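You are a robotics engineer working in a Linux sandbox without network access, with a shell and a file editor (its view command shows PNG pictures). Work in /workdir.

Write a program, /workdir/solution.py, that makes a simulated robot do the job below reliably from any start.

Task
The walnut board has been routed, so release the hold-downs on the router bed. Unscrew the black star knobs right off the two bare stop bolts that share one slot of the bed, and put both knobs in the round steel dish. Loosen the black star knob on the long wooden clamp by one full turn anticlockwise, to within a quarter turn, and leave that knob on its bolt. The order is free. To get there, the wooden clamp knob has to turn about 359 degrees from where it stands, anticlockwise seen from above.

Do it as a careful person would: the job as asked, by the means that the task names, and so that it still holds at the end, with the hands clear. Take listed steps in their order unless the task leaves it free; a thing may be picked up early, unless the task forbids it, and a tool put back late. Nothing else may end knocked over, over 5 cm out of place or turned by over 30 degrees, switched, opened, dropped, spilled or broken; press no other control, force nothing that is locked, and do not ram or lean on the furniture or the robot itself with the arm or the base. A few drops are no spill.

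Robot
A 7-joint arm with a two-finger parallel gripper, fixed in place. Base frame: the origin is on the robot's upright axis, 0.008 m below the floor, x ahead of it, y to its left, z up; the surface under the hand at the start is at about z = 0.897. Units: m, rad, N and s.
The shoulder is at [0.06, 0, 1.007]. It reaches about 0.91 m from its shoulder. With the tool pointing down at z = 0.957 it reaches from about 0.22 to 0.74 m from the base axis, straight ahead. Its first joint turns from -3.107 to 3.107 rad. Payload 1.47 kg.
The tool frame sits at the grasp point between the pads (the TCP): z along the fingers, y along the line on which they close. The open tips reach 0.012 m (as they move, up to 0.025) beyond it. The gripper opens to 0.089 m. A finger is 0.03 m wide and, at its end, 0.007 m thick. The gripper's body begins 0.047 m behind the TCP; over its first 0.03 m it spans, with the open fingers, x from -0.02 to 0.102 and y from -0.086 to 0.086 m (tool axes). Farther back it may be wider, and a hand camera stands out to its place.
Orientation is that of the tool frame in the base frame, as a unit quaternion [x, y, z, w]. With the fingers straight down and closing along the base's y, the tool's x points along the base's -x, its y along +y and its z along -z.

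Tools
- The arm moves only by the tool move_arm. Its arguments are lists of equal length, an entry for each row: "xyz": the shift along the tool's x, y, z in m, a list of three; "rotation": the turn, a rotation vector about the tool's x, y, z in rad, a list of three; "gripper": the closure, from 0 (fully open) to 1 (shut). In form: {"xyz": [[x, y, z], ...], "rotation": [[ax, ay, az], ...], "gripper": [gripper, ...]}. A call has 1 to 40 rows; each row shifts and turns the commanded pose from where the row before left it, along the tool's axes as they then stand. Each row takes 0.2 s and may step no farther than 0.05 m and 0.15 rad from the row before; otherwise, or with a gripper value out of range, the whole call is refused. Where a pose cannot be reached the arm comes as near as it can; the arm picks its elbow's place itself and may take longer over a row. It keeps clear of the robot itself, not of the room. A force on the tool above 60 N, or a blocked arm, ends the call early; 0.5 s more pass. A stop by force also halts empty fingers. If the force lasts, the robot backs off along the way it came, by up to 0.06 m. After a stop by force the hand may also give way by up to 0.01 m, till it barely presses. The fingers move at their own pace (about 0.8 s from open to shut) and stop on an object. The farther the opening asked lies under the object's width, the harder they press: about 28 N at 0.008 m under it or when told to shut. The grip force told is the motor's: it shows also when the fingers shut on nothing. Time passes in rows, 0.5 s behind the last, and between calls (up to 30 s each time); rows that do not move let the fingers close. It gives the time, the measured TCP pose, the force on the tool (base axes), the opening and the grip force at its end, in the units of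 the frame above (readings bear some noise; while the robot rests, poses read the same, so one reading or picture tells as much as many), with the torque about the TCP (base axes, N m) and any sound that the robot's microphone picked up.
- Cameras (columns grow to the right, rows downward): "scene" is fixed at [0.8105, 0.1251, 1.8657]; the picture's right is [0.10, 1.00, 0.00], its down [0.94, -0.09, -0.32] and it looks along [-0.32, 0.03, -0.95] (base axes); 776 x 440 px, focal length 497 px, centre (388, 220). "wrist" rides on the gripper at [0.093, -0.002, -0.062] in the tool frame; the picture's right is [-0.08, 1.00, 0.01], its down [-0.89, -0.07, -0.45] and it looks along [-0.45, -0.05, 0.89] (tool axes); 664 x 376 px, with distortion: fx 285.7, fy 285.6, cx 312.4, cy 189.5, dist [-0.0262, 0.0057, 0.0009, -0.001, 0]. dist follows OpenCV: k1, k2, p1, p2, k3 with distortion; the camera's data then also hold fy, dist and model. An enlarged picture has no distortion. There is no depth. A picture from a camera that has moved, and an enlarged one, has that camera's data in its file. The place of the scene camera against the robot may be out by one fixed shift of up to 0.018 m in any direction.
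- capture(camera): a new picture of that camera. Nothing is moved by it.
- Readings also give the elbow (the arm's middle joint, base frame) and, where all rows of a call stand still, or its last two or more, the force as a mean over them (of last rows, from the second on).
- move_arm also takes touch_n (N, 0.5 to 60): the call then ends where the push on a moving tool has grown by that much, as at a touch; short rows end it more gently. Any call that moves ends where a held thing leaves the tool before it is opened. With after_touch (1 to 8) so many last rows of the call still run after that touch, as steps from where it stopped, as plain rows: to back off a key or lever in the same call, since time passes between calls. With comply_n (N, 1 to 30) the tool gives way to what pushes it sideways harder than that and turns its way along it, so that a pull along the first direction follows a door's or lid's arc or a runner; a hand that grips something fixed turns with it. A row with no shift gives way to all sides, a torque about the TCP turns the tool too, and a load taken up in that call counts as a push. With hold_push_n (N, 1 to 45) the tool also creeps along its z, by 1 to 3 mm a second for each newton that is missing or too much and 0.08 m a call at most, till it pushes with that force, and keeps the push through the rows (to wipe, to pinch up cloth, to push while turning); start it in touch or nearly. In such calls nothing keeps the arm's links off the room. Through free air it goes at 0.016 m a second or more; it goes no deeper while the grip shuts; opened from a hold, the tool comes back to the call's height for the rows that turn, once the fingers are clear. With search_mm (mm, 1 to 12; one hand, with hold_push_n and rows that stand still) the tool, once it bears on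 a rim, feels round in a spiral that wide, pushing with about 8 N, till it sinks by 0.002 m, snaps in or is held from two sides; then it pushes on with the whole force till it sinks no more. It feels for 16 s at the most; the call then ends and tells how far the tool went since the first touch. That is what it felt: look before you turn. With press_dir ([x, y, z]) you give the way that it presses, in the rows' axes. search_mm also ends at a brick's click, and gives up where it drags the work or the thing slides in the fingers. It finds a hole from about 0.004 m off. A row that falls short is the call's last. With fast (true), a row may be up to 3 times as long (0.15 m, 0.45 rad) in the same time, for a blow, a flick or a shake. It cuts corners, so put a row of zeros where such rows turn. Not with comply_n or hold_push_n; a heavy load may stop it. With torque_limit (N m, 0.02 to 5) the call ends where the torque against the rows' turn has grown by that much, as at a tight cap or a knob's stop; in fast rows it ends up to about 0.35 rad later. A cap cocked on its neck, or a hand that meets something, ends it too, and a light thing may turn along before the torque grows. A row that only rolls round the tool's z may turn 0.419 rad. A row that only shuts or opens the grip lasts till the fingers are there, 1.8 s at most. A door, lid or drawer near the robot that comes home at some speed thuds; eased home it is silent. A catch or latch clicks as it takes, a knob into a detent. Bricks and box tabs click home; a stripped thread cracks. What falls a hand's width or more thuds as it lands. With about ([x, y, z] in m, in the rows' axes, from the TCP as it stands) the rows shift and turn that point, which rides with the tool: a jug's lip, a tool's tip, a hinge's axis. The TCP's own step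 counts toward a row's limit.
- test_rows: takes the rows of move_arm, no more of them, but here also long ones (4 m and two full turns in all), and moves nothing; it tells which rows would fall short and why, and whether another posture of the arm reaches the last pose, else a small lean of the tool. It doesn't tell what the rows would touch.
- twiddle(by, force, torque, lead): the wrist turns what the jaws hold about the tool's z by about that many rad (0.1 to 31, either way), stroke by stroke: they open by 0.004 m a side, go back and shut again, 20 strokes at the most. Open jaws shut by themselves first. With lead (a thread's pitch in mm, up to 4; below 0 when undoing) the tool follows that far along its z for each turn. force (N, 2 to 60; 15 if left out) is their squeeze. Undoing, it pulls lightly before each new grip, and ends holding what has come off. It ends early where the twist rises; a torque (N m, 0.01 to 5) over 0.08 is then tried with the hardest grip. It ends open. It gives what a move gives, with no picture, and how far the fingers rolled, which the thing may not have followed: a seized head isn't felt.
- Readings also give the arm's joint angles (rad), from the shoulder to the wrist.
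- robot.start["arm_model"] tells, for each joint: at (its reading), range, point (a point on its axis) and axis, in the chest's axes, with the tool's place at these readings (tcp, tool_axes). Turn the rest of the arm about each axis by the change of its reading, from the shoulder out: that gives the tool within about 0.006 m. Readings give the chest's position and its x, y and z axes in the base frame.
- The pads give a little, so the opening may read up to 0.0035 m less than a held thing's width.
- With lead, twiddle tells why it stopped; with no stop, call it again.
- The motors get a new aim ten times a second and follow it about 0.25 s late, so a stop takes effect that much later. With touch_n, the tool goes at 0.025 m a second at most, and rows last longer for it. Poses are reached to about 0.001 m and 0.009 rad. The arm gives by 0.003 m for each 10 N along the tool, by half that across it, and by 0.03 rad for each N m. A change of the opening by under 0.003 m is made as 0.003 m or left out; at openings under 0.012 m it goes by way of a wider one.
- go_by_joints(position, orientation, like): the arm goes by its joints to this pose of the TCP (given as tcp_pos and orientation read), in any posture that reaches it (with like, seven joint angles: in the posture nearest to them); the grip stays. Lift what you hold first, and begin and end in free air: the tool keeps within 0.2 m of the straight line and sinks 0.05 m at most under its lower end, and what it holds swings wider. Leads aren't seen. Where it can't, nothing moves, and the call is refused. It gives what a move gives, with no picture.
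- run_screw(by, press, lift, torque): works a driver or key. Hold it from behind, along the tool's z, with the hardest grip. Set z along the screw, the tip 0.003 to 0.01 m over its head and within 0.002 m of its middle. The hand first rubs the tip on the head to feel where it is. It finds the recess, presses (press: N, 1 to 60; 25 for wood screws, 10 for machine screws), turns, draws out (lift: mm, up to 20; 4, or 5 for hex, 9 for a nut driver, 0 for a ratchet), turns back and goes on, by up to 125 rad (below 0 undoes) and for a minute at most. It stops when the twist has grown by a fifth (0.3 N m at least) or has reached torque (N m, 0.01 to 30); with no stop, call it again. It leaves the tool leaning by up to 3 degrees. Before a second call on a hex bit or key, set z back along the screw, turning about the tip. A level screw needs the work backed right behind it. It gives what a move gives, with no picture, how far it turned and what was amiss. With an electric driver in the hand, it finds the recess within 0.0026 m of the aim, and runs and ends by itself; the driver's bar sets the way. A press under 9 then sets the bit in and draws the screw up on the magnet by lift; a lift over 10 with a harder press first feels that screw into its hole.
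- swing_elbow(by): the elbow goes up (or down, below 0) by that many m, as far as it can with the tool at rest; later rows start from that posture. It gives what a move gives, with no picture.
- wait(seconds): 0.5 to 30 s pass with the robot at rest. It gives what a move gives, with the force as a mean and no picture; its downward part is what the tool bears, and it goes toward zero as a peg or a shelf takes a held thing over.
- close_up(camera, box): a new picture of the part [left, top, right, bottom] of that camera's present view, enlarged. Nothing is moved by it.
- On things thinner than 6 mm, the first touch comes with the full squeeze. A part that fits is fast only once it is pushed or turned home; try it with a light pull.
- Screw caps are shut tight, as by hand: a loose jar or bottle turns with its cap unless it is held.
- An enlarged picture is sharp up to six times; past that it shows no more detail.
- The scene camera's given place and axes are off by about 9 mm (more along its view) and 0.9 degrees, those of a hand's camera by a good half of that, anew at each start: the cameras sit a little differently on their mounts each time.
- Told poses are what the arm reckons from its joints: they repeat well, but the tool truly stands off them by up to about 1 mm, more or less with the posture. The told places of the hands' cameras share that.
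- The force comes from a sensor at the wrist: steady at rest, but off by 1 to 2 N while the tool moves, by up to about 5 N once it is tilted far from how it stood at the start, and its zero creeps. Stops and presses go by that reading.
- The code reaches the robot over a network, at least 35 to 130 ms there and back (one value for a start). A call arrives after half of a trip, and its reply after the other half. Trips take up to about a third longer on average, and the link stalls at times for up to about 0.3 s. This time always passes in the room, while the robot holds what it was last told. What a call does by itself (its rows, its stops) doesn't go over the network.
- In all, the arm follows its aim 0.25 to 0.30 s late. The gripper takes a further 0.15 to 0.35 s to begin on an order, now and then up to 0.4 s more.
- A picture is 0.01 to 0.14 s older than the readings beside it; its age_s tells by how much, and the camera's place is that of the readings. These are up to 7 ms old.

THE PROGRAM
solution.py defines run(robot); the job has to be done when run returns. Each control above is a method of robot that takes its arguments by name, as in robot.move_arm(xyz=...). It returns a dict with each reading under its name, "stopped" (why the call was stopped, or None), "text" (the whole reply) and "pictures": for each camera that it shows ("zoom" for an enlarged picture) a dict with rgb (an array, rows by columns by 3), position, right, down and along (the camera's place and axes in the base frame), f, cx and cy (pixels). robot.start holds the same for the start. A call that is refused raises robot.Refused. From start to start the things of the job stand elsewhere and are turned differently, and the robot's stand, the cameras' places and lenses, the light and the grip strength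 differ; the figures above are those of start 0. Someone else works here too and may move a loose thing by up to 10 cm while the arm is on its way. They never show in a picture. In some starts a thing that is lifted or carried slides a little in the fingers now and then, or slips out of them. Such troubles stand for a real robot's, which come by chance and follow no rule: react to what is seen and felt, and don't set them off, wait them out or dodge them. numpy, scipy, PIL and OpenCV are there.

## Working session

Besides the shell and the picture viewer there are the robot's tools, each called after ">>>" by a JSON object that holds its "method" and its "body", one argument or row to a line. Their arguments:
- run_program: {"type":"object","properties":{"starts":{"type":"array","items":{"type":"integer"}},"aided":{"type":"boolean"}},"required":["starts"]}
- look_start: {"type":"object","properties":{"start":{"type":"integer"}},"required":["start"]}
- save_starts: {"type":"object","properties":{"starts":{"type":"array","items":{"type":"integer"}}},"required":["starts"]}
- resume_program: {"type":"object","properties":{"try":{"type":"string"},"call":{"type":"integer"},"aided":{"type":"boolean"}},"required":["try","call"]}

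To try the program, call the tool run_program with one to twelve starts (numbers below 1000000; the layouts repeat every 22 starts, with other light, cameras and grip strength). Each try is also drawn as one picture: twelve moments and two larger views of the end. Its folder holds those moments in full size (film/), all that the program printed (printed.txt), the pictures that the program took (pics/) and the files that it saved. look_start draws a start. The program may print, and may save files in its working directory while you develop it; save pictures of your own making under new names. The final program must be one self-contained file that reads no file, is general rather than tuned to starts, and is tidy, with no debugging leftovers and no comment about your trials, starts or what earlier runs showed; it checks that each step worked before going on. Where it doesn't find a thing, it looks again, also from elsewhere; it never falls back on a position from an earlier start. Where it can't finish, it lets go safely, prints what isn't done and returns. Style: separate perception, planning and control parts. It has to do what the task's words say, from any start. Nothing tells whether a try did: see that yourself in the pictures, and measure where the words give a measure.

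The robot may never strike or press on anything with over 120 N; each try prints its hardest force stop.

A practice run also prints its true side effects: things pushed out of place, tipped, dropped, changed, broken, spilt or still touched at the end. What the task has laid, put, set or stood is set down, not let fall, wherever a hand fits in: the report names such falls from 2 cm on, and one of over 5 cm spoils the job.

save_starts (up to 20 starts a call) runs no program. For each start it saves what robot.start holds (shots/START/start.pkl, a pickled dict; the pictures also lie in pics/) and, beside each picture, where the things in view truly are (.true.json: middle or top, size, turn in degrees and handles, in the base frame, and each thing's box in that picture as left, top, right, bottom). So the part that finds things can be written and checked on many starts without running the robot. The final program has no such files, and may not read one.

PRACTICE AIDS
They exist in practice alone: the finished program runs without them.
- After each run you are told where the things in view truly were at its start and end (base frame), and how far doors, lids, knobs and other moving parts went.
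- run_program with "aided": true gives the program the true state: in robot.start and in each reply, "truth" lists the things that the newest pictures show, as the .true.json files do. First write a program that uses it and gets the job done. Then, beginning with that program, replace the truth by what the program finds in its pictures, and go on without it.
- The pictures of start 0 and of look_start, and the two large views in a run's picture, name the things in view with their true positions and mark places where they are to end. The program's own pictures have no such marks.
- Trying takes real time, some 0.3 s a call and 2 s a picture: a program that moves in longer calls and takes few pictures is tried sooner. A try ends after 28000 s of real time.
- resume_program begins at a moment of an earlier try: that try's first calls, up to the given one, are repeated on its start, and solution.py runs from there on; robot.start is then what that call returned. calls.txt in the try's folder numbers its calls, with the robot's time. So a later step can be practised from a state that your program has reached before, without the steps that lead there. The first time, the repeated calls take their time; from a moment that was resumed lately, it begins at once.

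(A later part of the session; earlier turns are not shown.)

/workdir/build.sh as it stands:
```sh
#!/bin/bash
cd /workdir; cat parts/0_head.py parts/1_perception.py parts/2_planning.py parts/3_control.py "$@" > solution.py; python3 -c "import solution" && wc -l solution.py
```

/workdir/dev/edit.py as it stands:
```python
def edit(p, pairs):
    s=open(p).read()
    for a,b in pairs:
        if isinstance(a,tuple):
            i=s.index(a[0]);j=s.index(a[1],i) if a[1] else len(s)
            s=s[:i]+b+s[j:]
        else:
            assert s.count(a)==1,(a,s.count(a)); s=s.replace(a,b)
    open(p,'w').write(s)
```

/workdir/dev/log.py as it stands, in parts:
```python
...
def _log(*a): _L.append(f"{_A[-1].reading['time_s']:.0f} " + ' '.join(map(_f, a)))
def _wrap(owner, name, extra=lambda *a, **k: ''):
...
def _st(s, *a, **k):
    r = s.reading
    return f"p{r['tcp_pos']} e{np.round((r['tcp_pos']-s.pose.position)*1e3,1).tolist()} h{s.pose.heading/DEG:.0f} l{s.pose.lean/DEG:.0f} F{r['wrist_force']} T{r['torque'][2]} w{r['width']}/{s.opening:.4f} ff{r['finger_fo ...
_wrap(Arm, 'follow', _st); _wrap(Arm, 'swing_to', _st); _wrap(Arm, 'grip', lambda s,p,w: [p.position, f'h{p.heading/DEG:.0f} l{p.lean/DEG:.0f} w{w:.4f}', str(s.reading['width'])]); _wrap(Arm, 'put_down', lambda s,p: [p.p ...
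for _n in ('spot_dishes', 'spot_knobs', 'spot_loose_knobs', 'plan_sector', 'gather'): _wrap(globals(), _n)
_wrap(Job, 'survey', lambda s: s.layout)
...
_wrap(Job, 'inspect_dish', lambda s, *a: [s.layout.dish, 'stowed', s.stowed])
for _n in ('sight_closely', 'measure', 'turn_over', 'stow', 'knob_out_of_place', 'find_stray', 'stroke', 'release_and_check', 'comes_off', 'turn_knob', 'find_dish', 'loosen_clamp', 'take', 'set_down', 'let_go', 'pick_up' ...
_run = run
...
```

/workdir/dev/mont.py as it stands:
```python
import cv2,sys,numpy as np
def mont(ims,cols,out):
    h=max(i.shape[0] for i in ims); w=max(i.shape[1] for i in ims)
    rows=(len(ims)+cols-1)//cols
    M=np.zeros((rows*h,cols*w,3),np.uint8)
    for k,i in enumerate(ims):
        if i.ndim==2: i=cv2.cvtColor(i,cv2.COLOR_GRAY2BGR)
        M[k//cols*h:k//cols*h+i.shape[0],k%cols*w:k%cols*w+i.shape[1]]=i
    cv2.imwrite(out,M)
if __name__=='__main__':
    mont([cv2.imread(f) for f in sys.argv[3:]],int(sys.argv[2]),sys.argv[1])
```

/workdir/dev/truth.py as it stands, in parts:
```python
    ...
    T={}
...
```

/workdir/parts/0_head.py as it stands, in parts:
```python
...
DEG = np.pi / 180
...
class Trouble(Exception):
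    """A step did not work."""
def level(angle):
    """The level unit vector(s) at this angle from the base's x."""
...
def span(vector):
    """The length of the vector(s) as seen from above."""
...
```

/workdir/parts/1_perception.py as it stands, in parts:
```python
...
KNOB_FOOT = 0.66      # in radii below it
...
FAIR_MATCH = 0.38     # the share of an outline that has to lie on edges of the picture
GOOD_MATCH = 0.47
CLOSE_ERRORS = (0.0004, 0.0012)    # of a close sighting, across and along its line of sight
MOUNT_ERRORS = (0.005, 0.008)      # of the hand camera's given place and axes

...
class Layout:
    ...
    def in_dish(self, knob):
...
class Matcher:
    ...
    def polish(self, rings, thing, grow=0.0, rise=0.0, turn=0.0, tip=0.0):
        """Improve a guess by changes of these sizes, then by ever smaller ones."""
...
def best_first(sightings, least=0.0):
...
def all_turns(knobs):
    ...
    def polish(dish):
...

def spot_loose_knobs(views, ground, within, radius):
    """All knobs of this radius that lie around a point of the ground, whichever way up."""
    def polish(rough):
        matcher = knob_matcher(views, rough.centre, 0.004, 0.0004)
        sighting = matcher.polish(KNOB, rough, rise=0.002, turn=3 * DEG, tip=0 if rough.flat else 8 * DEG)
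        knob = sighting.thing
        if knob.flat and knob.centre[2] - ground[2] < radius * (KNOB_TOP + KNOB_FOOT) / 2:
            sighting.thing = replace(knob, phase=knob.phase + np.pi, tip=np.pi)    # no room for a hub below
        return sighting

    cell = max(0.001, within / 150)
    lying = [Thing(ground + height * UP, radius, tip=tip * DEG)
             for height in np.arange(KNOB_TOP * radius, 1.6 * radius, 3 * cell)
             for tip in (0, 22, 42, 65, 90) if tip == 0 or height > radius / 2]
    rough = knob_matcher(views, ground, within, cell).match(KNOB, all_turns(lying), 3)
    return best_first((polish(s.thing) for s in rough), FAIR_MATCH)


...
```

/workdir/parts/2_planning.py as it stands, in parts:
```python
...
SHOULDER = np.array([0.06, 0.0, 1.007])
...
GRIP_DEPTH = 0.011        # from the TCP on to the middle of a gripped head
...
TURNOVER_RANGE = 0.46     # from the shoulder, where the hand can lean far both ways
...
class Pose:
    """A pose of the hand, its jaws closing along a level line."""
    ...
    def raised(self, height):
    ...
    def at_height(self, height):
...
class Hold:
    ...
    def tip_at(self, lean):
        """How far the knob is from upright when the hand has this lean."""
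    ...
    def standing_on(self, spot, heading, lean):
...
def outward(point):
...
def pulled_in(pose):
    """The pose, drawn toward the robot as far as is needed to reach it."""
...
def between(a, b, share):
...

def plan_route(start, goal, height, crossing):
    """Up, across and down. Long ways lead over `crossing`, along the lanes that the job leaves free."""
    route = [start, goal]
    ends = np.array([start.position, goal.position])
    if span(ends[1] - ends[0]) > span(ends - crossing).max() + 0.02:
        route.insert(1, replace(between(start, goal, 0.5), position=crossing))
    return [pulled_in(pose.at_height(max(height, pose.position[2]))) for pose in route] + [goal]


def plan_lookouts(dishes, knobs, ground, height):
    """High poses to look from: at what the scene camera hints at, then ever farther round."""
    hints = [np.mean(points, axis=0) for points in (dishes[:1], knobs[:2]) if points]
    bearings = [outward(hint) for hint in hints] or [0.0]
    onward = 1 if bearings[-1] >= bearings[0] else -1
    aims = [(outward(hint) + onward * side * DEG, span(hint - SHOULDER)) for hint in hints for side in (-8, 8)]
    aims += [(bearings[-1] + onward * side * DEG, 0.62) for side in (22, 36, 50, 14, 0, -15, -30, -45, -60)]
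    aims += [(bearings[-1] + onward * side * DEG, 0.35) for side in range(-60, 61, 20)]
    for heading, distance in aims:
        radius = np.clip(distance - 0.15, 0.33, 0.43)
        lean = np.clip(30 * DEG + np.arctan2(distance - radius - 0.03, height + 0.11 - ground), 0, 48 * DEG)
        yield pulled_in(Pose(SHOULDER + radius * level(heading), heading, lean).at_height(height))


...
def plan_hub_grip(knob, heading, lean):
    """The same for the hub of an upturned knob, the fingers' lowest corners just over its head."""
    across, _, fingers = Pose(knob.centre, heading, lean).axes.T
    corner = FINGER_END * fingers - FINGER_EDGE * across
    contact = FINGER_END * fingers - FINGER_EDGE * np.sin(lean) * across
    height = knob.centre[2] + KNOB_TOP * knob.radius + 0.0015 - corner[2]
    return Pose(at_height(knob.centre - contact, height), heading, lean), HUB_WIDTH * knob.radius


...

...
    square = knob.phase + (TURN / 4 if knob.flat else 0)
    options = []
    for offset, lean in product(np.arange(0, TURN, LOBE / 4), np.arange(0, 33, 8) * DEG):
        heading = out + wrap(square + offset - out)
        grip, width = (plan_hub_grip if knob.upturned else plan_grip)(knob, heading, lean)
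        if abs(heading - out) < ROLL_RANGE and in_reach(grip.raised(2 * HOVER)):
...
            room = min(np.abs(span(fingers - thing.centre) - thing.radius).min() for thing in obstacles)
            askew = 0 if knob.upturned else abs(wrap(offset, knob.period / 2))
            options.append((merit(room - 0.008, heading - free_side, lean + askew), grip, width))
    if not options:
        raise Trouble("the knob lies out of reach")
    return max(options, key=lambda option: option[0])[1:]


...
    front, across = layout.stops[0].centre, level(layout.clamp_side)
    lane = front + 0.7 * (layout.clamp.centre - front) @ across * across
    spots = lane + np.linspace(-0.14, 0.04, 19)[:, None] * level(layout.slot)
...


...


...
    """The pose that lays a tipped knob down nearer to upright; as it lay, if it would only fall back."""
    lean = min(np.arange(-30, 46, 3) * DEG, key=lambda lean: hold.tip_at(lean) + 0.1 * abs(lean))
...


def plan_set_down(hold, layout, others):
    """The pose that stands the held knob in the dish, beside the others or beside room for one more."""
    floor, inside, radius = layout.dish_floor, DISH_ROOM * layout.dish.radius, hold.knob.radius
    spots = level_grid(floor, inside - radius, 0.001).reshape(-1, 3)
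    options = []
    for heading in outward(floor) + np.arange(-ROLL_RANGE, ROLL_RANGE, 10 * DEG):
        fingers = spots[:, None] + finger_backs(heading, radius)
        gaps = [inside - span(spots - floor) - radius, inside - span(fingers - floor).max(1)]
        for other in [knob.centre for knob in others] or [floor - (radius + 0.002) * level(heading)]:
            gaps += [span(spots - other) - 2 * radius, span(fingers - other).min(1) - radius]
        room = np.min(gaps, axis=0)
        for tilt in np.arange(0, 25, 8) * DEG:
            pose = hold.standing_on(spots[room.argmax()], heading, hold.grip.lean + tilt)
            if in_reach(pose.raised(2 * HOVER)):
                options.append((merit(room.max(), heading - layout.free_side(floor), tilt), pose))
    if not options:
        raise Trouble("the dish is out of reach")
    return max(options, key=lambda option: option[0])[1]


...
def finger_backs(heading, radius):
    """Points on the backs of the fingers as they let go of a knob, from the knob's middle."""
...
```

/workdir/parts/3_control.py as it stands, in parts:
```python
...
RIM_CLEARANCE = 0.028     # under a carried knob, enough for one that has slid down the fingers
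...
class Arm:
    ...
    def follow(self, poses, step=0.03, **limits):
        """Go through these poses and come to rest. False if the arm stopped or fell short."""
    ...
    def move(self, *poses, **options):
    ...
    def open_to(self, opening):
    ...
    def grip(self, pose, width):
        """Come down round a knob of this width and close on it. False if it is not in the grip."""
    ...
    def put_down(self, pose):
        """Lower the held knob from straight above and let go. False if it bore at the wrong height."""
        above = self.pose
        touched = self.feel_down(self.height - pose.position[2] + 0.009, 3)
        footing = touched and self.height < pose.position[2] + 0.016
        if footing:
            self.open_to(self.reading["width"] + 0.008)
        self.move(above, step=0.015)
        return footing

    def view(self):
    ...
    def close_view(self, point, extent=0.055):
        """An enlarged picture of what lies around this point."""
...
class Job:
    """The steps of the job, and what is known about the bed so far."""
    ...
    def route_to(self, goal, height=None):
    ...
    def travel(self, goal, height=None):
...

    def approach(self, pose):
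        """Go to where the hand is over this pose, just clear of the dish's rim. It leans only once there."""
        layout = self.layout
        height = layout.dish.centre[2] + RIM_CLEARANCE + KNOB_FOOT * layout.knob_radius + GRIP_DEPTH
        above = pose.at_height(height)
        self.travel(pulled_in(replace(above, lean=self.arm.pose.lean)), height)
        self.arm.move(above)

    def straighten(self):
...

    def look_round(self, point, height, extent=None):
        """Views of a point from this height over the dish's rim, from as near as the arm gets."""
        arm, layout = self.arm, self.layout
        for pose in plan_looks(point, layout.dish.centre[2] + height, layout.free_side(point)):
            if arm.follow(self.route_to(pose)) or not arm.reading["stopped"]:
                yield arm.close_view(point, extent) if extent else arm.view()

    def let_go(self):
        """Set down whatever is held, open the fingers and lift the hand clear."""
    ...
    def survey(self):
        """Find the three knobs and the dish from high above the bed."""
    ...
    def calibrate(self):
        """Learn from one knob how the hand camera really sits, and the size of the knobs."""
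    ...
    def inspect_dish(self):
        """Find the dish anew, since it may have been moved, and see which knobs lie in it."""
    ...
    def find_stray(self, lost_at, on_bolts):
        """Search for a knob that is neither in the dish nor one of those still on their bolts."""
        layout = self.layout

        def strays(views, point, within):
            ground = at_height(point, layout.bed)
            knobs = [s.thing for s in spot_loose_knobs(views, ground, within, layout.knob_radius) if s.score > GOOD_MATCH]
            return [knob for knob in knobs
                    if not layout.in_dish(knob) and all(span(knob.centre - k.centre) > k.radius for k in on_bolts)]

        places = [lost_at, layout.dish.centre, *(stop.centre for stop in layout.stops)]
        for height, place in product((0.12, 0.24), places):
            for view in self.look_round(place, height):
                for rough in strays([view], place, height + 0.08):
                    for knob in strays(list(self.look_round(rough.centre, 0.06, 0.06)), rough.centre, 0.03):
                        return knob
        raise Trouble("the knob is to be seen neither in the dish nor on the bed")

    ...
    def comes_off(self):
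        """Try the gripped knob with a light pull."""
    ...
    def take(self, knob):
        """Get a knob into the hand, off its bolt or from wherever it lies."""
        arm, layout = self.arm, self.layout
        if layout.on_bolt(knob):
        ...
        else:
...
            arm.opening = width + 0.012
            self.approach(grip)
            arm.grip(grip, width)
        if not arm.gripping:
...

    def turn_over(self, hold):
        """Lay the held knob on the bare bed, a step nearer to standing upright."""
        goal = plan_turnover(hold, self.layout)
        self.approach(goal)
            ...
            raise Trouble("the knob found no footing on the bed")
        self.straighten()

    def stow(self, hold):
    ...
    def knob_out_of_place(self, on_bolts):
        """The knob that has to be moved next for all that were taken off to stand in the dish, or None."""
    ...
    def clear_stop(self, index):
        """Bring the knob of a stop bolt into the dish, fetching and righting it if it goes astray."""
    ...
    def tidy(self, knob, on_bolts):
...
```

```bash
cd /workdir; python3 - <<'EOF'
exec(open('dev/edit.py').read())
s=open('parts/2_planning.py').read()
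if 'def leaning_heading' not in s:
  edit('parts/2_planning.py',[
  ('fingers = grip.position + finger_backs(heading, width / 2)','fingers = knob.centre + finger_backs(heading, width / 2)'),
  (('def plan_turnover_place(','def plan_set_down('),'''def turnover_spot(layout):
    """A spot on the bare bed between the hold-downs, where a tipped knob can be righted."""
    front, across = layout.stops[0].centre, level(layout.clamp_side)
    lane = front + 0.7 * (layout.clamp.centre - front) @ across * across
    spots = lane + np.linspace(-0.14, 0.04, 19)[:, None] * level(layout.slot)
    return at_height(spots[np.abs(span(spots - SHOULDER) - TURNOVER_RANGE).argmin()], layout.bed)


def leaning_heading(layout, lean):
    """The heading that keeps a hand leaning at that spot over the bare bed, with its wrist bent."""
    toward_clamp = np.sign(layout.clamp_side - layout.slot)
    if lean > 0:
        return outward(turnover_spot(layout)) + toward_clamp * 55 * DEG
    return layout.slot - toward_clamp * 15 * DEG


def plan_turnover(hold, layout):
    """The pose that lays a tipped knob down nearer to upright; as it lay, if it would only fall back."""
    lean = min(np.arange(-30, 46, 3) * DEG, key=lambda lean: hold.tip_at(lean) + 0.1 * abs(lean))
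    if hold.tip_at(lean) > 100 * DEG:
        lean = hold.grip.lean
    return hold.standing_on(turnover_spot(layout), leaning_heading(layout, lean), lean)


'''),
  ('''def plan_pick(knob, obstacles, free_side):
    """A grip on a loose knob that keeps the fingers off round obstacles, and the knob's width."""
    out = outward(knob.centre)
''','''def plan_pick(knob, layout, others):
    """A grip on a loose knob that keeps the fingers off the things round it, and the knob's width."""
    if knob.upturned and span(knob.centre - turnover_spot(layout)) < 0.04:
        return plan_hub_grip(knob, leaning_heading(layout, 60 * DEG), 60 * DEG)
    out, free_side = outward(knob.centre), layout.free_side(knob.centre)
    obstacles = [layout.dish, *layout.stops, *others]
'''),
  ])
  edit('parts/3_control.py',[
  (('            spot, heading = plan_turnover_place(layout)','            arm.opening = width + 0.012'),'''            grip, width = plan_pick(knob, layout, self.stowed)
'''),
  ('plan_turnover(hold, *plan_turnover_place(self.layout))','plan_turnover(hold, self.layout)'),
  ('pose.position[2] + 0.02\n','pose.position[2] + 0.016\n'),
  ])
  edit('dev/log.py',[
  ("('reconcile', 'spot_dishes'","('spot_dishes'"),
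  ("'measure', 'dish_is_in_place'","'sight_closely', 'measure', 'turn_over', 'stow', 'knob_out_of_place'"),
  ("_wrap(Arm, 'swing_to', _st);","_wrap(Arm, 'swing_to', _st); _wrap(Arm, 'grip', lambda s,p,w: [p.position, f'h{p.heading/DEG:.0f} l{p.lean/DEG:.0f} w{w:.4f}', str(s.reading['width'])]); _wrap(Arm, 'put_down', lambda s,p: [p.position, f'h{p.heading/DEG:.0f} l{p.lean/DEG:.0f}']);"),
  ("if 'sound' in l or 'hear' in l","if 'sound' in l or 'hear' in l or 'reach' in l or 'clear' in l"),
  ])
EOF
cat > dev/drop.py <<'EOF'

SCENES = [(0.3, 85), (0.45, 90), (1.0, 85), (-0.6, 90), (0.4, 70), (0.9, 90)]
def run(robot):
    try: _drops(robot)
    finally: open('log.txt', 'w').write('\n'.join(_L))
def _truth(robot):
    T = {t['name']: t for t in robot.capture(camera='wrist')['truth']}
    _log('TRUTH', *[f"{n[:6]} {T[n]['centre']} tilt{T[n].get('tilt')} yaw{T[n].get('yaw')}" for n in ('front stop knob', 'knob dish') if n in T])
def _drops(robot):
    job = Job(robot); arm = job.arm
    f = Job.knob_out_of_place
    def g(s, *a):
        try: return f(s, *a)
        finally: _truth(robot)
    Job.knob_out_of_place = g
    job.survey(); job.calibrate(); job.clear_stop(0)
    L = job.layout
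    for share, lean in SCENES:
        _log('=== DROP', share, lean)
        try:
            job.take(job.stowed.pop())
            p = at_height(L.stops[0].centre + share * (L.dish.centre - L.stops[0].centre), L.bed + 0.105)
            h = outward(p) + (-70 if share > 0 else 60) * DEG
            job.travel(Pose(p, h)); arm.move(Pose(p, h, lean * DEG))
            arm.open_to(0.07); arm.move(pulled_in(arm.pose.raised(0.03))); job.straighten()
        except Trouble as t:
            _log('setup', t); job.let_go(); job.straighten()
        knob = job.knob_out_of_place(L.stops[1:])
        if knob: job.tidy(knob, L.stops[1:])
EOF
cat > dev/show.sh <<'EOF'
#!/bin/bash
# usage: show.sh run from [to]
awk -v a=$2 -v b=${3:-99999} '$1>=a && $1<=b' /workdir/runs/$1/log.txt | grep -v -e ' follow True' -e lift_elbow -e spot_dishes -e plan_sector -e comes_off.False -e ' stroke ' -e release_and -e ' None $' -e 'take hold' -e find_stray..0 -e inspect_dish.None | sed -E 's/ j\[[^]]*\]//; s/; the commanded pose.*//; s/e\[0.0, 0.0, 0.0\]//; s/the force on the tool changed by as much as was asked/touch/; s/\{.step[^}]*\}//; s/ R2[0-9.]+//g' | cut -c1-200
EOF
chmod +x dev/show.sh; ./build.sh dev/log.py dev/drop.py
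```

```text
1219 solution.py
```

>>> {"method": "run_program", "body": {
  "starts": [1],
  "aided": true
}}

```text
start 1: the program crashed; ended at 1408 s after 669 calls; force stops 0; side effects: front stop/cap tipped; picture: runs/020_start1/film.png
truly, at the start (base frame, m): front stop bolt middle [0.538, 0.191, 0.84], slid to -0.4365 (shut -0.444, open 0.928); knob dish middle [0.597, -0.01, 0.854], turned 118.0 degrees; rear stop bolt middle [0.634, 0.284, 0.84], slid to -0.6015 (shut -0.743, open 0.63); wooden clamp knob middle [0.448, 0.514, 0.893], turned to -128.1 degrees (shut -180.0, open 1800.0); front stop knob middle [0.537, 0.192, 0.858], turned -46.0 degrees; secondary mouse button middle [0.176, 0.329, 0.853], slid to -0.0 (shut 0.0, open 0.001); rear stop knob middle [0.635, 0.284, 0.858], turned -46.0 degrees; scroll wheel middle [0.184, 0.339, 0.853], turned to 0.0 degrees (shut 0.0, open 360.0); primary mouse button middle [0.191, 0.349, 0.853], slid to -0.0 (shut 0.0, open 0.001); computer mouse middle [0.163, 0.355, 0.849], turned -38.0 degrees
truly, at the end (base frame, m): front stop bolt middle [0.538, 0.191, 0.84], slid to -0.4363 (shut -0.444, open 0.928); knob dish middle [0.597, -0.01, 0.854], turned 118.0 degrees; wooden clamp knob middle [0.448, 0.514, 0.893], turned to -128.1 degrees (shut -180.0, open 1800.0); front stop knob middle [0.584, 0.017, 0.859], turned 170.0 degrees; glue bottle middle [0.782, 0.135, 0.917], turned 71.0 degrees; brush cup middle [0.782, -0.202, 0.881], turned -78.0 degrees; seat slat middle [0.861, 0.027, 0.838], turned 46.0 degrees; rear stop knob middle [0.635, 0.284, 0.858], turned -46.0 degrees; seat slat middle [0.902, -0.024, 0.838], turned 42.0 degrees; seat slat middle [0.906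, -0.024, 0.849], turned 45.0 degrees; eraser middle [0.871, 0.155, 0.838], turned -95.0 degrees; spiral bit middle [0.881, -0.182, 0.838], turned -1.0 degrees
truly, parts that move: front stop bolt slides from -444 (shut) to 928 (open) mm: -436.5 at the start, -437.4 to -435.4 on the way, -436.3 at the end; rear stop bolt slides from -743 (shut) to 630 (open) mm: -601.5 at the start, -601.5 to -601.5 on the way, -601.5 at the end; wooden clamp knob turns from -180 (shut) to 1800 (open) degrees: -128.1 at the start, -128.1 to -128.1 on the way, -128.1 at the end; secondary mouse button slides from 0 (shut) to 1 (open) mm: -0 at the start, -0 to -0 on the way, -0 at the end; scroll wheel turns from 0 (shut) to 360 (open) degrees: 0 at the start, 0 to 0 on the way, 0 at the end; primary mouse button slides from 0 (shut) to 1 (open) mm: -0 at the start, -0 to -0 on the way, -0 at the end; jog wheel turns from 0 (shut) to 360 (open) degrees: 0 at the start, 0 to 0 on the way, 0 at the end; step selector dial turns from -35 (shut) to 35 (open) degrees: 0 at the start, 0 to 0 on the way, 0 at the end
Looking for the knob again: a move failed (stopped in row 7: the held thing left the tool; the commanded pose is now the measured one).
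Looking for the knob again: a move failed (it fell short).
Looking for the knob again: a move failed (it fell short).
Looking for the knob again: a move failed (it fell short).
Looking for the knob again: a move failed (stopped in row 24: the held thing left the tool; the commanded pose is now the measured one).
Looking for the knob again: a move failed (it fell short).
Looking for the knob again: a move failed (it fell short).
Looking for the knob again: a move failed (it fell short).
Traceback (most recent call last):
  File "solution.py", line 1194, in run
    try: _drops(robot)
         ~~~~~~^^^^^^^
  File "solution.py", line 1219, in _drops
    if knob: job.tidy(knob, L.stops[1:])
             ~~~~~~~~^^^^^^^^^^^^^^^^^^^
  File "solution.py", line 1128, in tidy
    raise Trouble("the knob did not end up standing in the dish")
<run_path>.Trouble: the knob did not end up standing in the dish
```

```bash
cd /workdir; dev/show.sh 020_start1 255 720 | grep -v -e knob_out -e 'touch'; grep 'follow False' runs/020_start1/log.txt | grep -v stopped | head -3 | cut -c1-330
```

```text
267 put_down True [0.5823, 0.0169, 0.8725] h114 l0
276 spot_loose_knobs 0.73[0.5824 0.0169 0.8642 ph61] 
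276 TRUTH front  [0.581, 0.017, 0.859] tilt0 yaw23.0 knob d [0.597, -0.01, 0.854] tilt0 yaw118.0
276 === DROP 0.300 85
289 grip True [0.5811, 0.0163, 0.8752] h115 l0 w0.0485 0.0493
319 spot_loose_knobs  
328 spot_loose_knobs 0.78[0.6461 0.1320 0.8681 ph134 tip53] 0.76[0.6917 0.1699 0.8659 ph134 tip53] 0.69[0.4766 -0.0344 0.8671 ph138 tip54] 
338 spot_loose_knobs 0.46[0.6677 0.1304 0.8469 ph134 tip58] 0.44[0.6495 0.1128 0.8464 ph135 tip58] 
353 spot_loose_knobs 0.47[0.6933 0.1585 0.8506 ph138 tip59] 0.42[0.6781 0.1477 0.8559 ph136 tip60] 
367 spot_loose_knobs  
374 spot_loose_knobs 0.79[0.6885 0.1728 0.8674 ph133 tip52] 0.77[0.7159 0.1985 0.8669 ph132 tip52] 0.70[0.6562 0.1423 0.8661 ph133 tip53] 
385 spot_loose_knobs 0.45[0.7143 0.1786 0.8504 ph139 tip57] 0.45[0.6963 0.1564 0.8479 ph134 tip58] 
399 spot_loose_knobs 0.45[0.7339 0.1911 0.8429 ph138 tip57] 0.44[0.7407 0.2143 0.8576 ph134 tip58] 0.39[0.7101 0.1715 0.8469 ph139 tip58] 
414 spot_loose_knobs 0.45[0.6740 0.1391 0.8499 ph134 tip58] 0.45[0.6538 0.1189 0.8481 ph134 tip58] 
420 spot_loose_knobs 0.50[0.4838 0.1385 0.8459 ph144 tip7] 
432 spot_loose_knobs 0.73[0.4792 0.1349 0.8376 ph182 tip180] 
432 TRUTH front  [0.478, 0.134, 0.845] tilt180 yaw39.0 knob d [0.597, -0.01, 0.854] tilt0 yaw118.0
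445 grip True [0.4792, 0.1349, 0.8695] h74 l0 w0.0175 0.018
446 follow False p[0.4789, 0.1347, 0.8985]  h74 l0 F[0.3, -0.3, -0.5] T0.01 w0.0055/0.0055 ff0.1  stopped in row 7: the held thing left the tool
446 take TROUBLE a move failed (stopped in row 7: the held thing left the tool
461 spot_loose_knobs  
469 spot_loose_knobs 0.77[0.5359 0.2238 0.8681 ph132 tip73] 0.76[0.5621 0.2372 0.8686 ph131 tip71] 
480 spot_loose_knobs 0.39[0.5603 0.2318 0.8489 ph133 tip57] 
495 spot_loose_knobs 0.39[0.5747 0.2430 0.8499 ph132 tip65] 0.39[0.5605 0.2296 0.8494 ph132 tip65] 
502 spot_loose_knobs 0.74[0.4795 0.1354 0.8349 ph180 tip180] 
513 spot_loose_knobs 0.73[0.4801 0.1360 0.8374 ph180 tip180] 
513 TRUTH front  [0.479, 0.135, 0.845] tilt180 yaw39.0 knob d [0.597, -0.01, 0.854] tilt0 yaw118.0
526 grip True [0.4801, 0.136, 0.8693] h72 l0 w0.0175 0.018
540 put_down True [0.3828, 0.3252, 0.8695] h29 l0
553 spot_loose_knobs  
562 spot_loose_knobs 0.72[0.3838 0.3249 0.8419 ph246 tip7] 
571 spot_loose_knobs 0.81[0.3814 0.3239 0.8376 ph208 tip180] 
571 TRUTH
588 grip True [0.384, 0.3099, 0.8705] h100 l60 w0.0175 0.018
594 follow False p[0.4093, 0.3376, 0.9298]  h36 l60 F[2.4, 0.5, -0.6] T0.12 w0.018/0.0055 ff23.9   out of reach, approached as far as the arm can: row 10 (row 10: the arm would meet the robot's body; 
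594 turn_over TROUBLE a move failed (it fell short)
600 follow False p[0.409, 0.3376, 0.8961]  h36 l60 F[2.3, 0.3, -0.4] T0.13 w0.018/0.0055 ff24.1   
618 spot_loose_knobs  
627 spot_loose_knobs 0.82[0.4220 0.3426 0.8386 ph215 tip180] 
638 spot_loose_knobs 0.82[0.4206 0.3426 0.8376 ph214 tip180] 
638 TRUTH
651 grip True [0.4206, 0.3426, 0.8695] h-56 l0 w0.0175 0.0188
661 follow False p[0.3824, 0.3249, 0.8827]  h28 l-0 F[0.9, -0.3, -0.5] T0.01 w0.0055/0.0055 ff0.0  stopped in row 17: the held thing left the tool
664 put_down True [0.3828, 0.3252, 0.8695] h29 l0
676 spot_loose_knobs  
685 spot_loose_knobs 0.80[0.3825 0.3261 0.8384 ph225 tip180] 
695 spot_loose_knobs 0.81[0.3815 0.3255 0.8374 ph226 tip180] 
695 TRUTH front  [0.38, 0.326, 0.845] tilt180 yaw12.0 knob d [0.597, -0.01, 0.854] tilt0 yaw118.0
713 grip True [0.384, 0.3115, 0.8703] h100 l60 w0.0175 0.0188
718 follow False p[0.4083, 0.3383, 0.9296]  h37 l60 F[2.6, 0.8, -0.7] T0.12 w0.0188/0.0055 ff23.9   out of reach, approached as far as the arm can: row 10 (row 10: the arm would meet the robot's body;
718 turn_over TROUBLE a move failed (it fell short)
594 follow False p[0.4093, 0.3376, 0.9298] e[0.0, 0.0, 0.0] h36 l60 F[2.4, 0.5, -0.6] T0.12 w0.018/0.0055 ff23.9 j[-0.469, -0.476, 1.353, 2.475, 2.948, 0.232, -2.438]   out of reach, approached as far as the arm can: row 10 (row 10: the arm would meet the robot's body; short by 0.004 m and 0.122 rad)
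600 follow False p[0.409, 0.3376, 0.8961] e[0.0, 0.0, 0.0] h36 l60 F[2.3, 0.3, -0.4] T0.13 w0.018/0.0055 ff24.1 j[-0.618, -0.468, 1.508, 2.503, 3.061, 0.326, -2.534] {'step': 0.003, 'touch_n': 4}  
718 follow False p[0.4083, 0.3383, 0.9296] e[0.0, 0.0, 0.0] h37 l60 F[2.6, 0.8, -0.7] T0.12 w0.0188/0.0055 ff23.9 j[-0.463, -0.473, 1.347, 2.478, 2.901, 0.237, -2.405]   out of reach, approached as far as the arm can: row 10 (row 10: the arm would meet the robot's body; short by 0.004 m and 0.14 rad)
```

```bash
cd /workdir; python3 - <<'EOF'
exec(open('dev/edit.py').read())
edit('parts/2_planning.py',[
(('def plan_route(','def plan_lookouts'),'''def plan_route(start, goal, height, crossing):
    """Up, across with the hand nearly upright, and down. Long ways lead over `crossing`, where the bed is bare."""
    across = [replace(pose, lean=np.clip(pose.lean, 0, 20 * DEG)) for pose in (start, goal)]
    ends = np.array([start.position, goal.position])
    if span(ends[1] - ends[0]) > span(ends - crossing).max() + 0.02:
        across.insert(1, replace(between(*across, 0.5), position=crossing))
    return [pulled_in(pose.at_height(max(height, pose.position[2]))) for pose in (start, *across, goal)] + [goal]


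'''),
('+ 0.0015 - corner[2]','- 0.001 - corner[2]'),
])
edit('parts/1_perception.py',[
('GOOD_MATCH = 0.47\n','GOOD_MATCH = 0.47\nSURE_MATCH = 0.53\n'),
('def spot_loose_knobs(views, ground, within, radius):','def spot_loose_knobs(views, ground, within, radius, least=FAIR_MATCH):'),
('''all_turns(lying), 3)
    return best_first((polish(s.thing) for s in rough), FAIR_MATCH)''','''all_turns(lying), int(within / 0.05) + 2)
    return best_first((polish(s.thing) for s in rough), least)'''),
])
edit('parts/3_control.py',[
(('    def approach(','    def look_round'),'''    def approach(self, pose):
        """Go to over this pose, no higher than a knob in the hand needs to clear the dish's rim."""
        layout = self.layout
        height = layout.dish.centre[2] + RIM_CLEARANCE + KNOB_FOOT * layout.knob_radius + GRIP_DEPTH
        self.travel(pose.at_height(height), height)

'''),
(('        def strays(views','        raise Trouble("the knob is to be seen'),'''        def strays(views, point, within, least):
            found = spot_loose_knobs(list(views), at_height(point, layout.bed), within, layout.knob_radius, least)
            return [s.thing for s in found if not layout.in_dish(s.thing)
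                    and all(span(s.thing.centre - knob.centre) > knob.radius for knob in on_bolts)]

        places = [lost_at, layout.dish.centre, *(stop.centre for stop in layout.stops), turnover_spot(layout)]
        for height, place in product((0.12, 0.26), places):
            for rough in strays(self.look_round(place, height), place, height + 0.05, FAIR_MATCH):
                for knob in strays(self.look_round(rough.centre, 0.06, 0.06), rough.centre, 0.03, SURE_MATCH):
                    return knob
'''),
('''        self.straighten()
''',''),
('''            if arm.follow(self.route_to(pose)) or not arm.reading["stopped"]:
                yield arm.close_view(point, extent) if extent else arm.view()
''','''            if not arm.follow(self.route_to(pose)) and arm.reading["stopped"]:
                raise Trouble(f"a move failed ({arm.reading['stopped']})")
            yield arm.close_view(point, extent) if extent else arm.view()
'''),
])
edit('dev/drop.py',[('arm.pose.raised(0.03))); job.straighten()','arm.pose.raised(0.03)))'),('job.let_go(); job.straighten()','job.let_go()')])
EOF
./build.sh dev/log.py dev/drop.py
```

```text
1213 solution.py
```

>>> {"method": "run_program", "body": {
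  "starts": [2],
  "aided": true
}}

```text
start 2: the program crashed; ended at 1717 s after 716 calls; force stops 0; side effects: front stop/cap tipped; picture: runs/021_start2/film.png
truly, at the start (base frame, m): front stop bolt middle [0.595, 0.113, 0.835], slid to -0.4332 (shut -0.441, open 0.921); knob dish middle [0.63, -0.108, 0.848], turned -33.0 degrees; rear stop bolt middle [0.698, 0.195, 0.835], slid to -0.5968 (shut -0.737, open 0.625); wooden clamp knob middle [0.535, 0.44, 0.888], turned to -128.3 degrees (shut -180.0, open 1800.0); front stop knob middle [0.594, 0.114, 0.853], turned -51.0 degrees; jog wheel middle [0.401, 0.412, 0.874], turned to 0.0 degrees (shut 0.0, open 360.0); step selector dial middle [0.457, 0.442, 0.874], turned to 0.0 degrees (shut -35.0, open 35.0); axis selector dial middle [0.435, 0.465, 0.874], turned to -15.0 degrees (shut -45.0, open 45.0); rear stop knob middle [0.699, 0.195, 0.853], turned -51.0 degrees; emergency stop button middle [0.476, 0.483, 0.883], slid to 0.0 (shut 0.0, open 0.004); jog pendant middle [0.44, 0.448, 0.846], turned -46.0 degrees; wooden clamp arm middle [0.556, 0.453, 0.844], turned to 0.0 degrees (shut 0.0, open 80.0); computer mouse middle [0.205, 0.28, 0.844], turned -75.0 degrees; brass setting block middle [0.396, 0.524, 0.837], turned -51.0 degrees
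truly, at the end (base frame, m): front stop bolt middle [0.594, 0.112, 0.835], slid to -0.4335 (shut -0.441, open 0.921); knob dish middle [0.63, -0.108, 0.848], turned -33.0 degrees; rear stop bolt middle [0.698, 0.195, 0.835], slid to -0.5968 (shut -0.737, open 0.625); wooden clamp knob middle [0.535, 0.44, 0.888], turned to -128.3 degrees (shut -180.0, open 1800.0); rear stop knob middle [0.699, 0.195, 0.853], turned -51.0 degrees; jog wheel middle [0.401, 0.412, 0.874], turned to 0.0 degrees (shut 0.0, open 360.0); step selector dial middle [0.457, 0.442, 0.874], turned to 0.0 degrees (shut -35.0, open 35.0); jog pendant middle [0.44, 0.448, 0.846], turned -46.0 degrees; wooden clamp arm middle [0.556, 0.453, 0.844], turned to 0.0 degrees (shut 0.0, open 80.0); axis selector dial middle [0.435, 0.465, 0.874], turned to -15.0 degrees (shut -45.0, open 45.0); emergency stop button middle [0.476, 0.483, 0.883], slid to 0.0 (shut 0.0, open 0.004); primary mouse button middle [0.223, 0.258, 0.848], slid to -0.0 (shut 0.0, open 0.001); scroll wheel middle [0.211, 0.255, 0.848], turned to 0.0 degrees (shut 0.0, open 360.0); secondary mouse button middle [0.199, 0.252, 0.848], slid to -0.0 (shut 0.0, open 0.001); computer mouse middle [0.205, 0.28, 0.844], turned -75.0 degrees; front stop knob middle [0.674, -0.031, 0.851], turned -63.0 degrees
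truly, parts that move: front stop bolt slides from -441 (shut) to 921 (open) mm: -433.2 at the start, -434.3 to -431.4 on the way, -433.5 at the end; rear stop bolt slides from -737 (shut) to 625 (open) mm: -596.8 at the start, -596.8 to -596.8 on the way, -596.8 at the end; wooden clamp knob turns from -180 (shut) to 1800 (open) degrees: -128.3 at the start, -128.3 to -128.3 on the way, -128.3 at the end; jog wheel turns from 0 (shut) to 360 (open) degrees: 0 at the start, 0 to 0 on the way, 0 at the end; step selector dial turns from -35 (shut) to 35 (open) degrees: 0 at the start, 0 to 0 on the way, 0 at the end; axis selector dial turns from -45 (shut) to 45 (open) degrees: -15 at the start, -15 to -15 on the way, -15 at the end; emergency stop button slides from 0 (shut) to 4 (open) mm: 0 at the start, 0 to 0 on the way, 0 at the end; wooden clamp arm turns from 0 (shut) to 80 (open) degrees: 0 at the start, 0 to 0 on the way, 0 at the end
Looking for the knob again: the knob did not come into the hand.
Looking for the knob again: a move failed (stopped in row 4: the held thing left the tool; the commanded pose is now the measured one).
Looking for the knob again: the knob did not come into the hand.
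Looking for the knob again: a move failed (stopped in row 9: the held thing left the tool; the commanded pose is now the measured one).
Traceback (most recent call last):
  File "solution.py", line 1188, in run
    try: _drops(robot)
         ~~~~~~^^^^^^^
  File "solution.py", line 1212, in _drops
    knob = job.knob_out_of_place(L.stops[1:])
  File "solution.py", line 1197, in g
    try: return f(s, *a)
                ~^^^^^^^
  File "solution.py", line 1164, in g
    try: r = f(*a, **k)
             ~^^^^^^^^^
  File "solution.py", line 1097, in knob_out_of_place
    return self.find_stray(last_place, [layout.clamp, *on_bolts])
           ~~~~~~~~~~~~~~~^^^^^^^^^^^^^^^^^^^^^^^^^^^^^^^^^^^^^^^
  File "solution.py", line 1164, in g
    try: r = f(*a, **k)
             ~^^^^^^^^^
  File "solution.py", line 994, in find_stray
    raise Trouble("the knob is to be seen neither in the dish nor on the bed")
<run_path>.Trouble: the knob is to be seen neither in the dish nor on the bed
```

```bash
cd /workdir; dev/show.sh 021_start2 270 | grep -v -e knob_out -e 'touch' -e 'knobs  $' -e 'TRUTH$' | sed -E 's/ knob d.*//; s/spot_loose_knobs/L/; s/(\] [0-9.]+\[[^]]*\]).*/\1/; s/ a move failed.*//' | cut -c1-120
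```

```text
275 L 0.73[0.6231 -0.0807 0.8578 ph48] 
275 TRUTH front  [0.621, -0.081, 0.853] tilt0 yaw10.0
275 === DROP 0.300 85
288 grip True [0.6217, -0.081, 0.8688] h102 l0 w0.0482 0.0489
333 L 0.68[0.5119 0.0392 0.8301 ph246 tip180] 0.47[0.5379 -0.0917 0.8507 ph131 tip53]
352 L 0.68[0.5125 0.0394 0.8311 ph246 tip180] 
352 TRUTH front  [0.511, 0.039, 0.839] tilt180 yaw32.0
362 grip False [0.5125, 0.0394, 0.8605] h66 l0 w0.0173 0.0297
362 take TROUBLE the
392 L 0.67[0.5137 0.0394 0.8298 ph246 tip180] 0.38[0.5404 -0.0944 0.8474 ph130 tip51]
412 L 0.68[0.5137 0.0394 0.8316 ph245 tip180] 
412 TRUTH front  [0.512, 0.039, 0.839] tilt180 yaw32.0
424 grip True [0.5137, 0.0394, 0.861] h65 l0 w0.0173 0.018
428 follow False p[0.4995, 0.0822, 0.9235]  h57 l0 F[0.1, -0.4, 0.0] T0.01 w0.0048/0.0053 ff0.1  stopped in row 4: the h
428 turn_over TROUBLE
457 L 0.69[0.5230 0.0470 0.8296 ph241 tip180] 
477 L 0.68[0.5234 0.0470 0.8316 ph241 tip180] 
477 TRUTH front  [0.521, 0.047, 0.839] tilt180 yaw27.0
487 grip False [0.5234, 0.047, 0.861] h61 l0 w0.0173 0.0288
487 take TROUBLE the
517 L 0.69[0.5239 0.0475 0.8301 ph241 tip180] 
537 L 0.68[0.5239 0.0471 0.8311 ph241 tip180] 
537 TRUTH front  [0.522, 0.047, 0.839] tilt180 yaw27.0
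548 grip True [0.5239, 0.0471, 0.8605] h61 l0 w0.0173 0.018
553 follow False p[0.4638, 0.1991, 0.9231]  h34 l0 F[0.0, -0.5, -0.1] T0.01 w0.0057/0.0053 ff0.0  stopped in row 9: the 
553 turn_over TROUBLE
584 L 0.83[0.4860 0.1500 0.8306 ph232 tip180] 0.52[0.4801 0.1853 0.8653 ph309 tip70]
605 L 0.79[0.4856 0.1496 0.8316 ph233 tip180] 
605 TRUTH front  [0.484, 0.149, 0.839] tilt180 yaw18.0
618 grip True [0.4856, 0.1496, 0.861] h-1 l0 w0.0173 0.0189
630 put_down True [0.4437, 0.254, 0.8674] h24 l0
658 L 0.81[0.4442 0.2535 0.8313 ph186 tip180] 0.50[0.3359 0.2564 0.8448 ph310 tip54]
677 L 0.80[0.4438 0.2535 0.8321 ph185 tip180] 
692 grip True [0.4434, 0.2392, 0.8625] h88 l60 w0.0173 0.0189
706 put_down True [0.4706, 0.2656, 0.8654] h24 l-30
734 L 0.60[0.4335 0.3384 0.8469 ph309 tip55] 0.59[0.3600 0.2708 0.8419 ph308 tip56]
831 L 0.43[0.6102 -0.2273 0.8454 ph127 tip53] 0.41[0.6269 -0.2092 0.8482 ph129 tip54]
895 L 0.43[0.7125 0.0539 0.8561 ph128 tip52] 
928 L 0.78[0.6986 0.1958 0.8571 ph30] 0.39[0.6808 0.3320 0.8620 ph307 tip53]
964 L 0.50[0.4376 0.2627 0.8488 ph26 tip91] 0.45[0.3100 0.2350 0.8482 ph314 tip53]
984 L 0.62[0.4370 0.2627 0.8493 ph24 tip90] 
984 TRUTH front  [0.441, 0.266, 0.851] tilt90 yaw-66.0
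998 grip True [0.437, 0.2627, 0.8603] h24 l0 w0.0501 0.0495
1011 put_down True [0.4478, 0.2555, 0.8569] h24 l-30
1039 L 0.83[0.4629 0.2623 0.8433 ph24] 0.51[0.3432 0.2670 0.8422 ph311 tip54]
1060 L 0.82[0.4629 0.2619 0.8448 ph24] 
1060 TRUTH front  [0.462, 0.263, 0.839] tilt0 yaw-86.0
1072 grip True [0.4622, 0.2606, 0.8558] h-30 l0 w0.0482 0.0489
1088 put_down True [0.6246, -0.0809, 0.8663] h104 l0
1098 L 0.73[0.6261 -0.0799 0.8581 ph14] 
1098 TRUTH front  [0.625, -0.081, 0.853] tilt0 yaw48.0
1098 === DROP 0.450 90
1110 grip True [0.6275, -0.0796, 0.8691] h104 l0 w0.0482 0.0492
1156 L 0.44[0.7132 0.0389 0.8527 ph125 tip58] 0.41[0.5326 -0.0994 0.8517 ph130 tip61]
1219 L 0.45[0.7371 -0.1297 0.8449 ph130 tip54] 0.43[0.6117 -0.2310 0.8434 ph129 tip54]
1283 L 0.43[0.7146 0.0543 0.8550 ph128 tip52] 0.42[0.6940 0.0367 0.8537 ph128 tip51]
1360 L 0.78[0.6987 0.1958 0.8571 ph31] 
1382 L 0.50[0.3565 0.2755 0.8419 ph309 tip55] 0.50[0.2757 0.2137 0.8434 ph310 tip54]
1478 L 0.48[0.5505 0.0791 0.8420 ph132 tip91] 
1526 L 0.64[0.6994 0.1969 0.8532 ph31] 0.58[0.5515 0.0829 0.8417 ph309 tip102]
1556 L 0.73[0.7000 0.1967 0.8542 ph31] 0.61[0.8259 0.2934 0.8407 ph310 tip82]
1622 L 0.48[0.4624 0.1930 0.8437 ph130 tip92] 0.48[0.4318 0.1682 0.8435 ph130 tip92]
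1713 find_stray TROUBLE the knob is to be seen neither in the dish nor on the bed
1713 TRUTH front  [0.674, -0.031, 0.851] tilt90 yaw-63.0
```

```bash
cd /workdir; awk '$3!="move_arm" && ($2>960&&$2<985 || $2>1120&&$2<1160 || $2>330&&$2<353)' runs/021_start2/calls.txt | tr '\n' ';'; cd dev; cat > pics.py <<'EOF'
from truth import *
import os,re
def run_pics(run):
    """[(time,path)] of the pictures a run took"""
    C=[l.split() for l in open(f'/workdir/runs/{run}/calls.txt')];T=[float(c[1]) for c in C if c[3] in('capture','close_up')]
    F=sorted((f for f in glob.glob(f'/workdir/runs/{run}/pics/*.png') if not os.path.basename(f).startswith('000')),key=lambda f:int(os.path.basename(f).split('_')[0]))
    assert len(T)==len(F),(len(T),len(F))
    return list(zip(T,F))
def run_log(run): return open(f'/workdir/runs/{run}/log.txt').read().split('\n')
def run_mount(run): return np.array(eval('['+[l for l in run_log(run) if ' calibrate ' in l][0].split('[')[-1]))
if __name__=='__main__':
    import sys
    for a,b in zip(sys.argv[2::2],sys.argv[3::2]): print(*[f for t,f in run_pics(sys.argv[1]) if float(a)<=t<=float(b)])
EOF
python3 pics.py 021_start2 960 983 1128 1150; python3 mont.py /tmp/m.png 3 $(python3 pics.py 021_start2 960 983 1128 1150)
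```

```text
170 330.1 s capture;171 333.0 s move_arm;172 333.1 s capture;173 345.6 s move_arm;174 345.7 s close_up;175 349.1 s move_arm;176 349.1 s close_up;177 352.5 s move_arm;178 352.5 s close_up;424 960.9 s move_arm;425 960.9 s capture;426 963.9 s move_arm;427 963.9 s capture;428 977.4 s move_arm;429 977.5 s close_up;430 980.8 s move_arm;431 980.9 s close_up;432 984.2 s move_arm;433 984.3 s close_up;487 1122.4 s move_arm;488 1123.9 s move_arm;489 1125.1 s move_arm;490 1133.4 s move_arm;491 1133.5 s capture;492 1135.3 s move_arm;493 1135.3 s close_up;494 1138.3 s move_arm;495 1138.4 s close_up;496 1141.3 s move_arm;497 1141.4 s close_up;498 1150.2 s move_arm;499 1150.2 s capture;500 1153.2 s move_arm;501 1153.2 s capture;502 1156.2 s move_arm;503 1156.2 s capture;/workdir/runs/021_start2/pics/480_wrist.png /workdir/runs/021_start2/pics/482_wrist.png /workdir/runs/021_start2/pics/484_zoom.png /workdir/runs/021_start2/pics/486_zoom.png
/workdir/runs/021_start2/pics/549_wrist.png /workdir/runs/021_start2/pics/551_zoom.png /workdir/runs/021_start2/pics/553_zoom.png /workdir/runs/021_start2/pics/555_zoom.png
```

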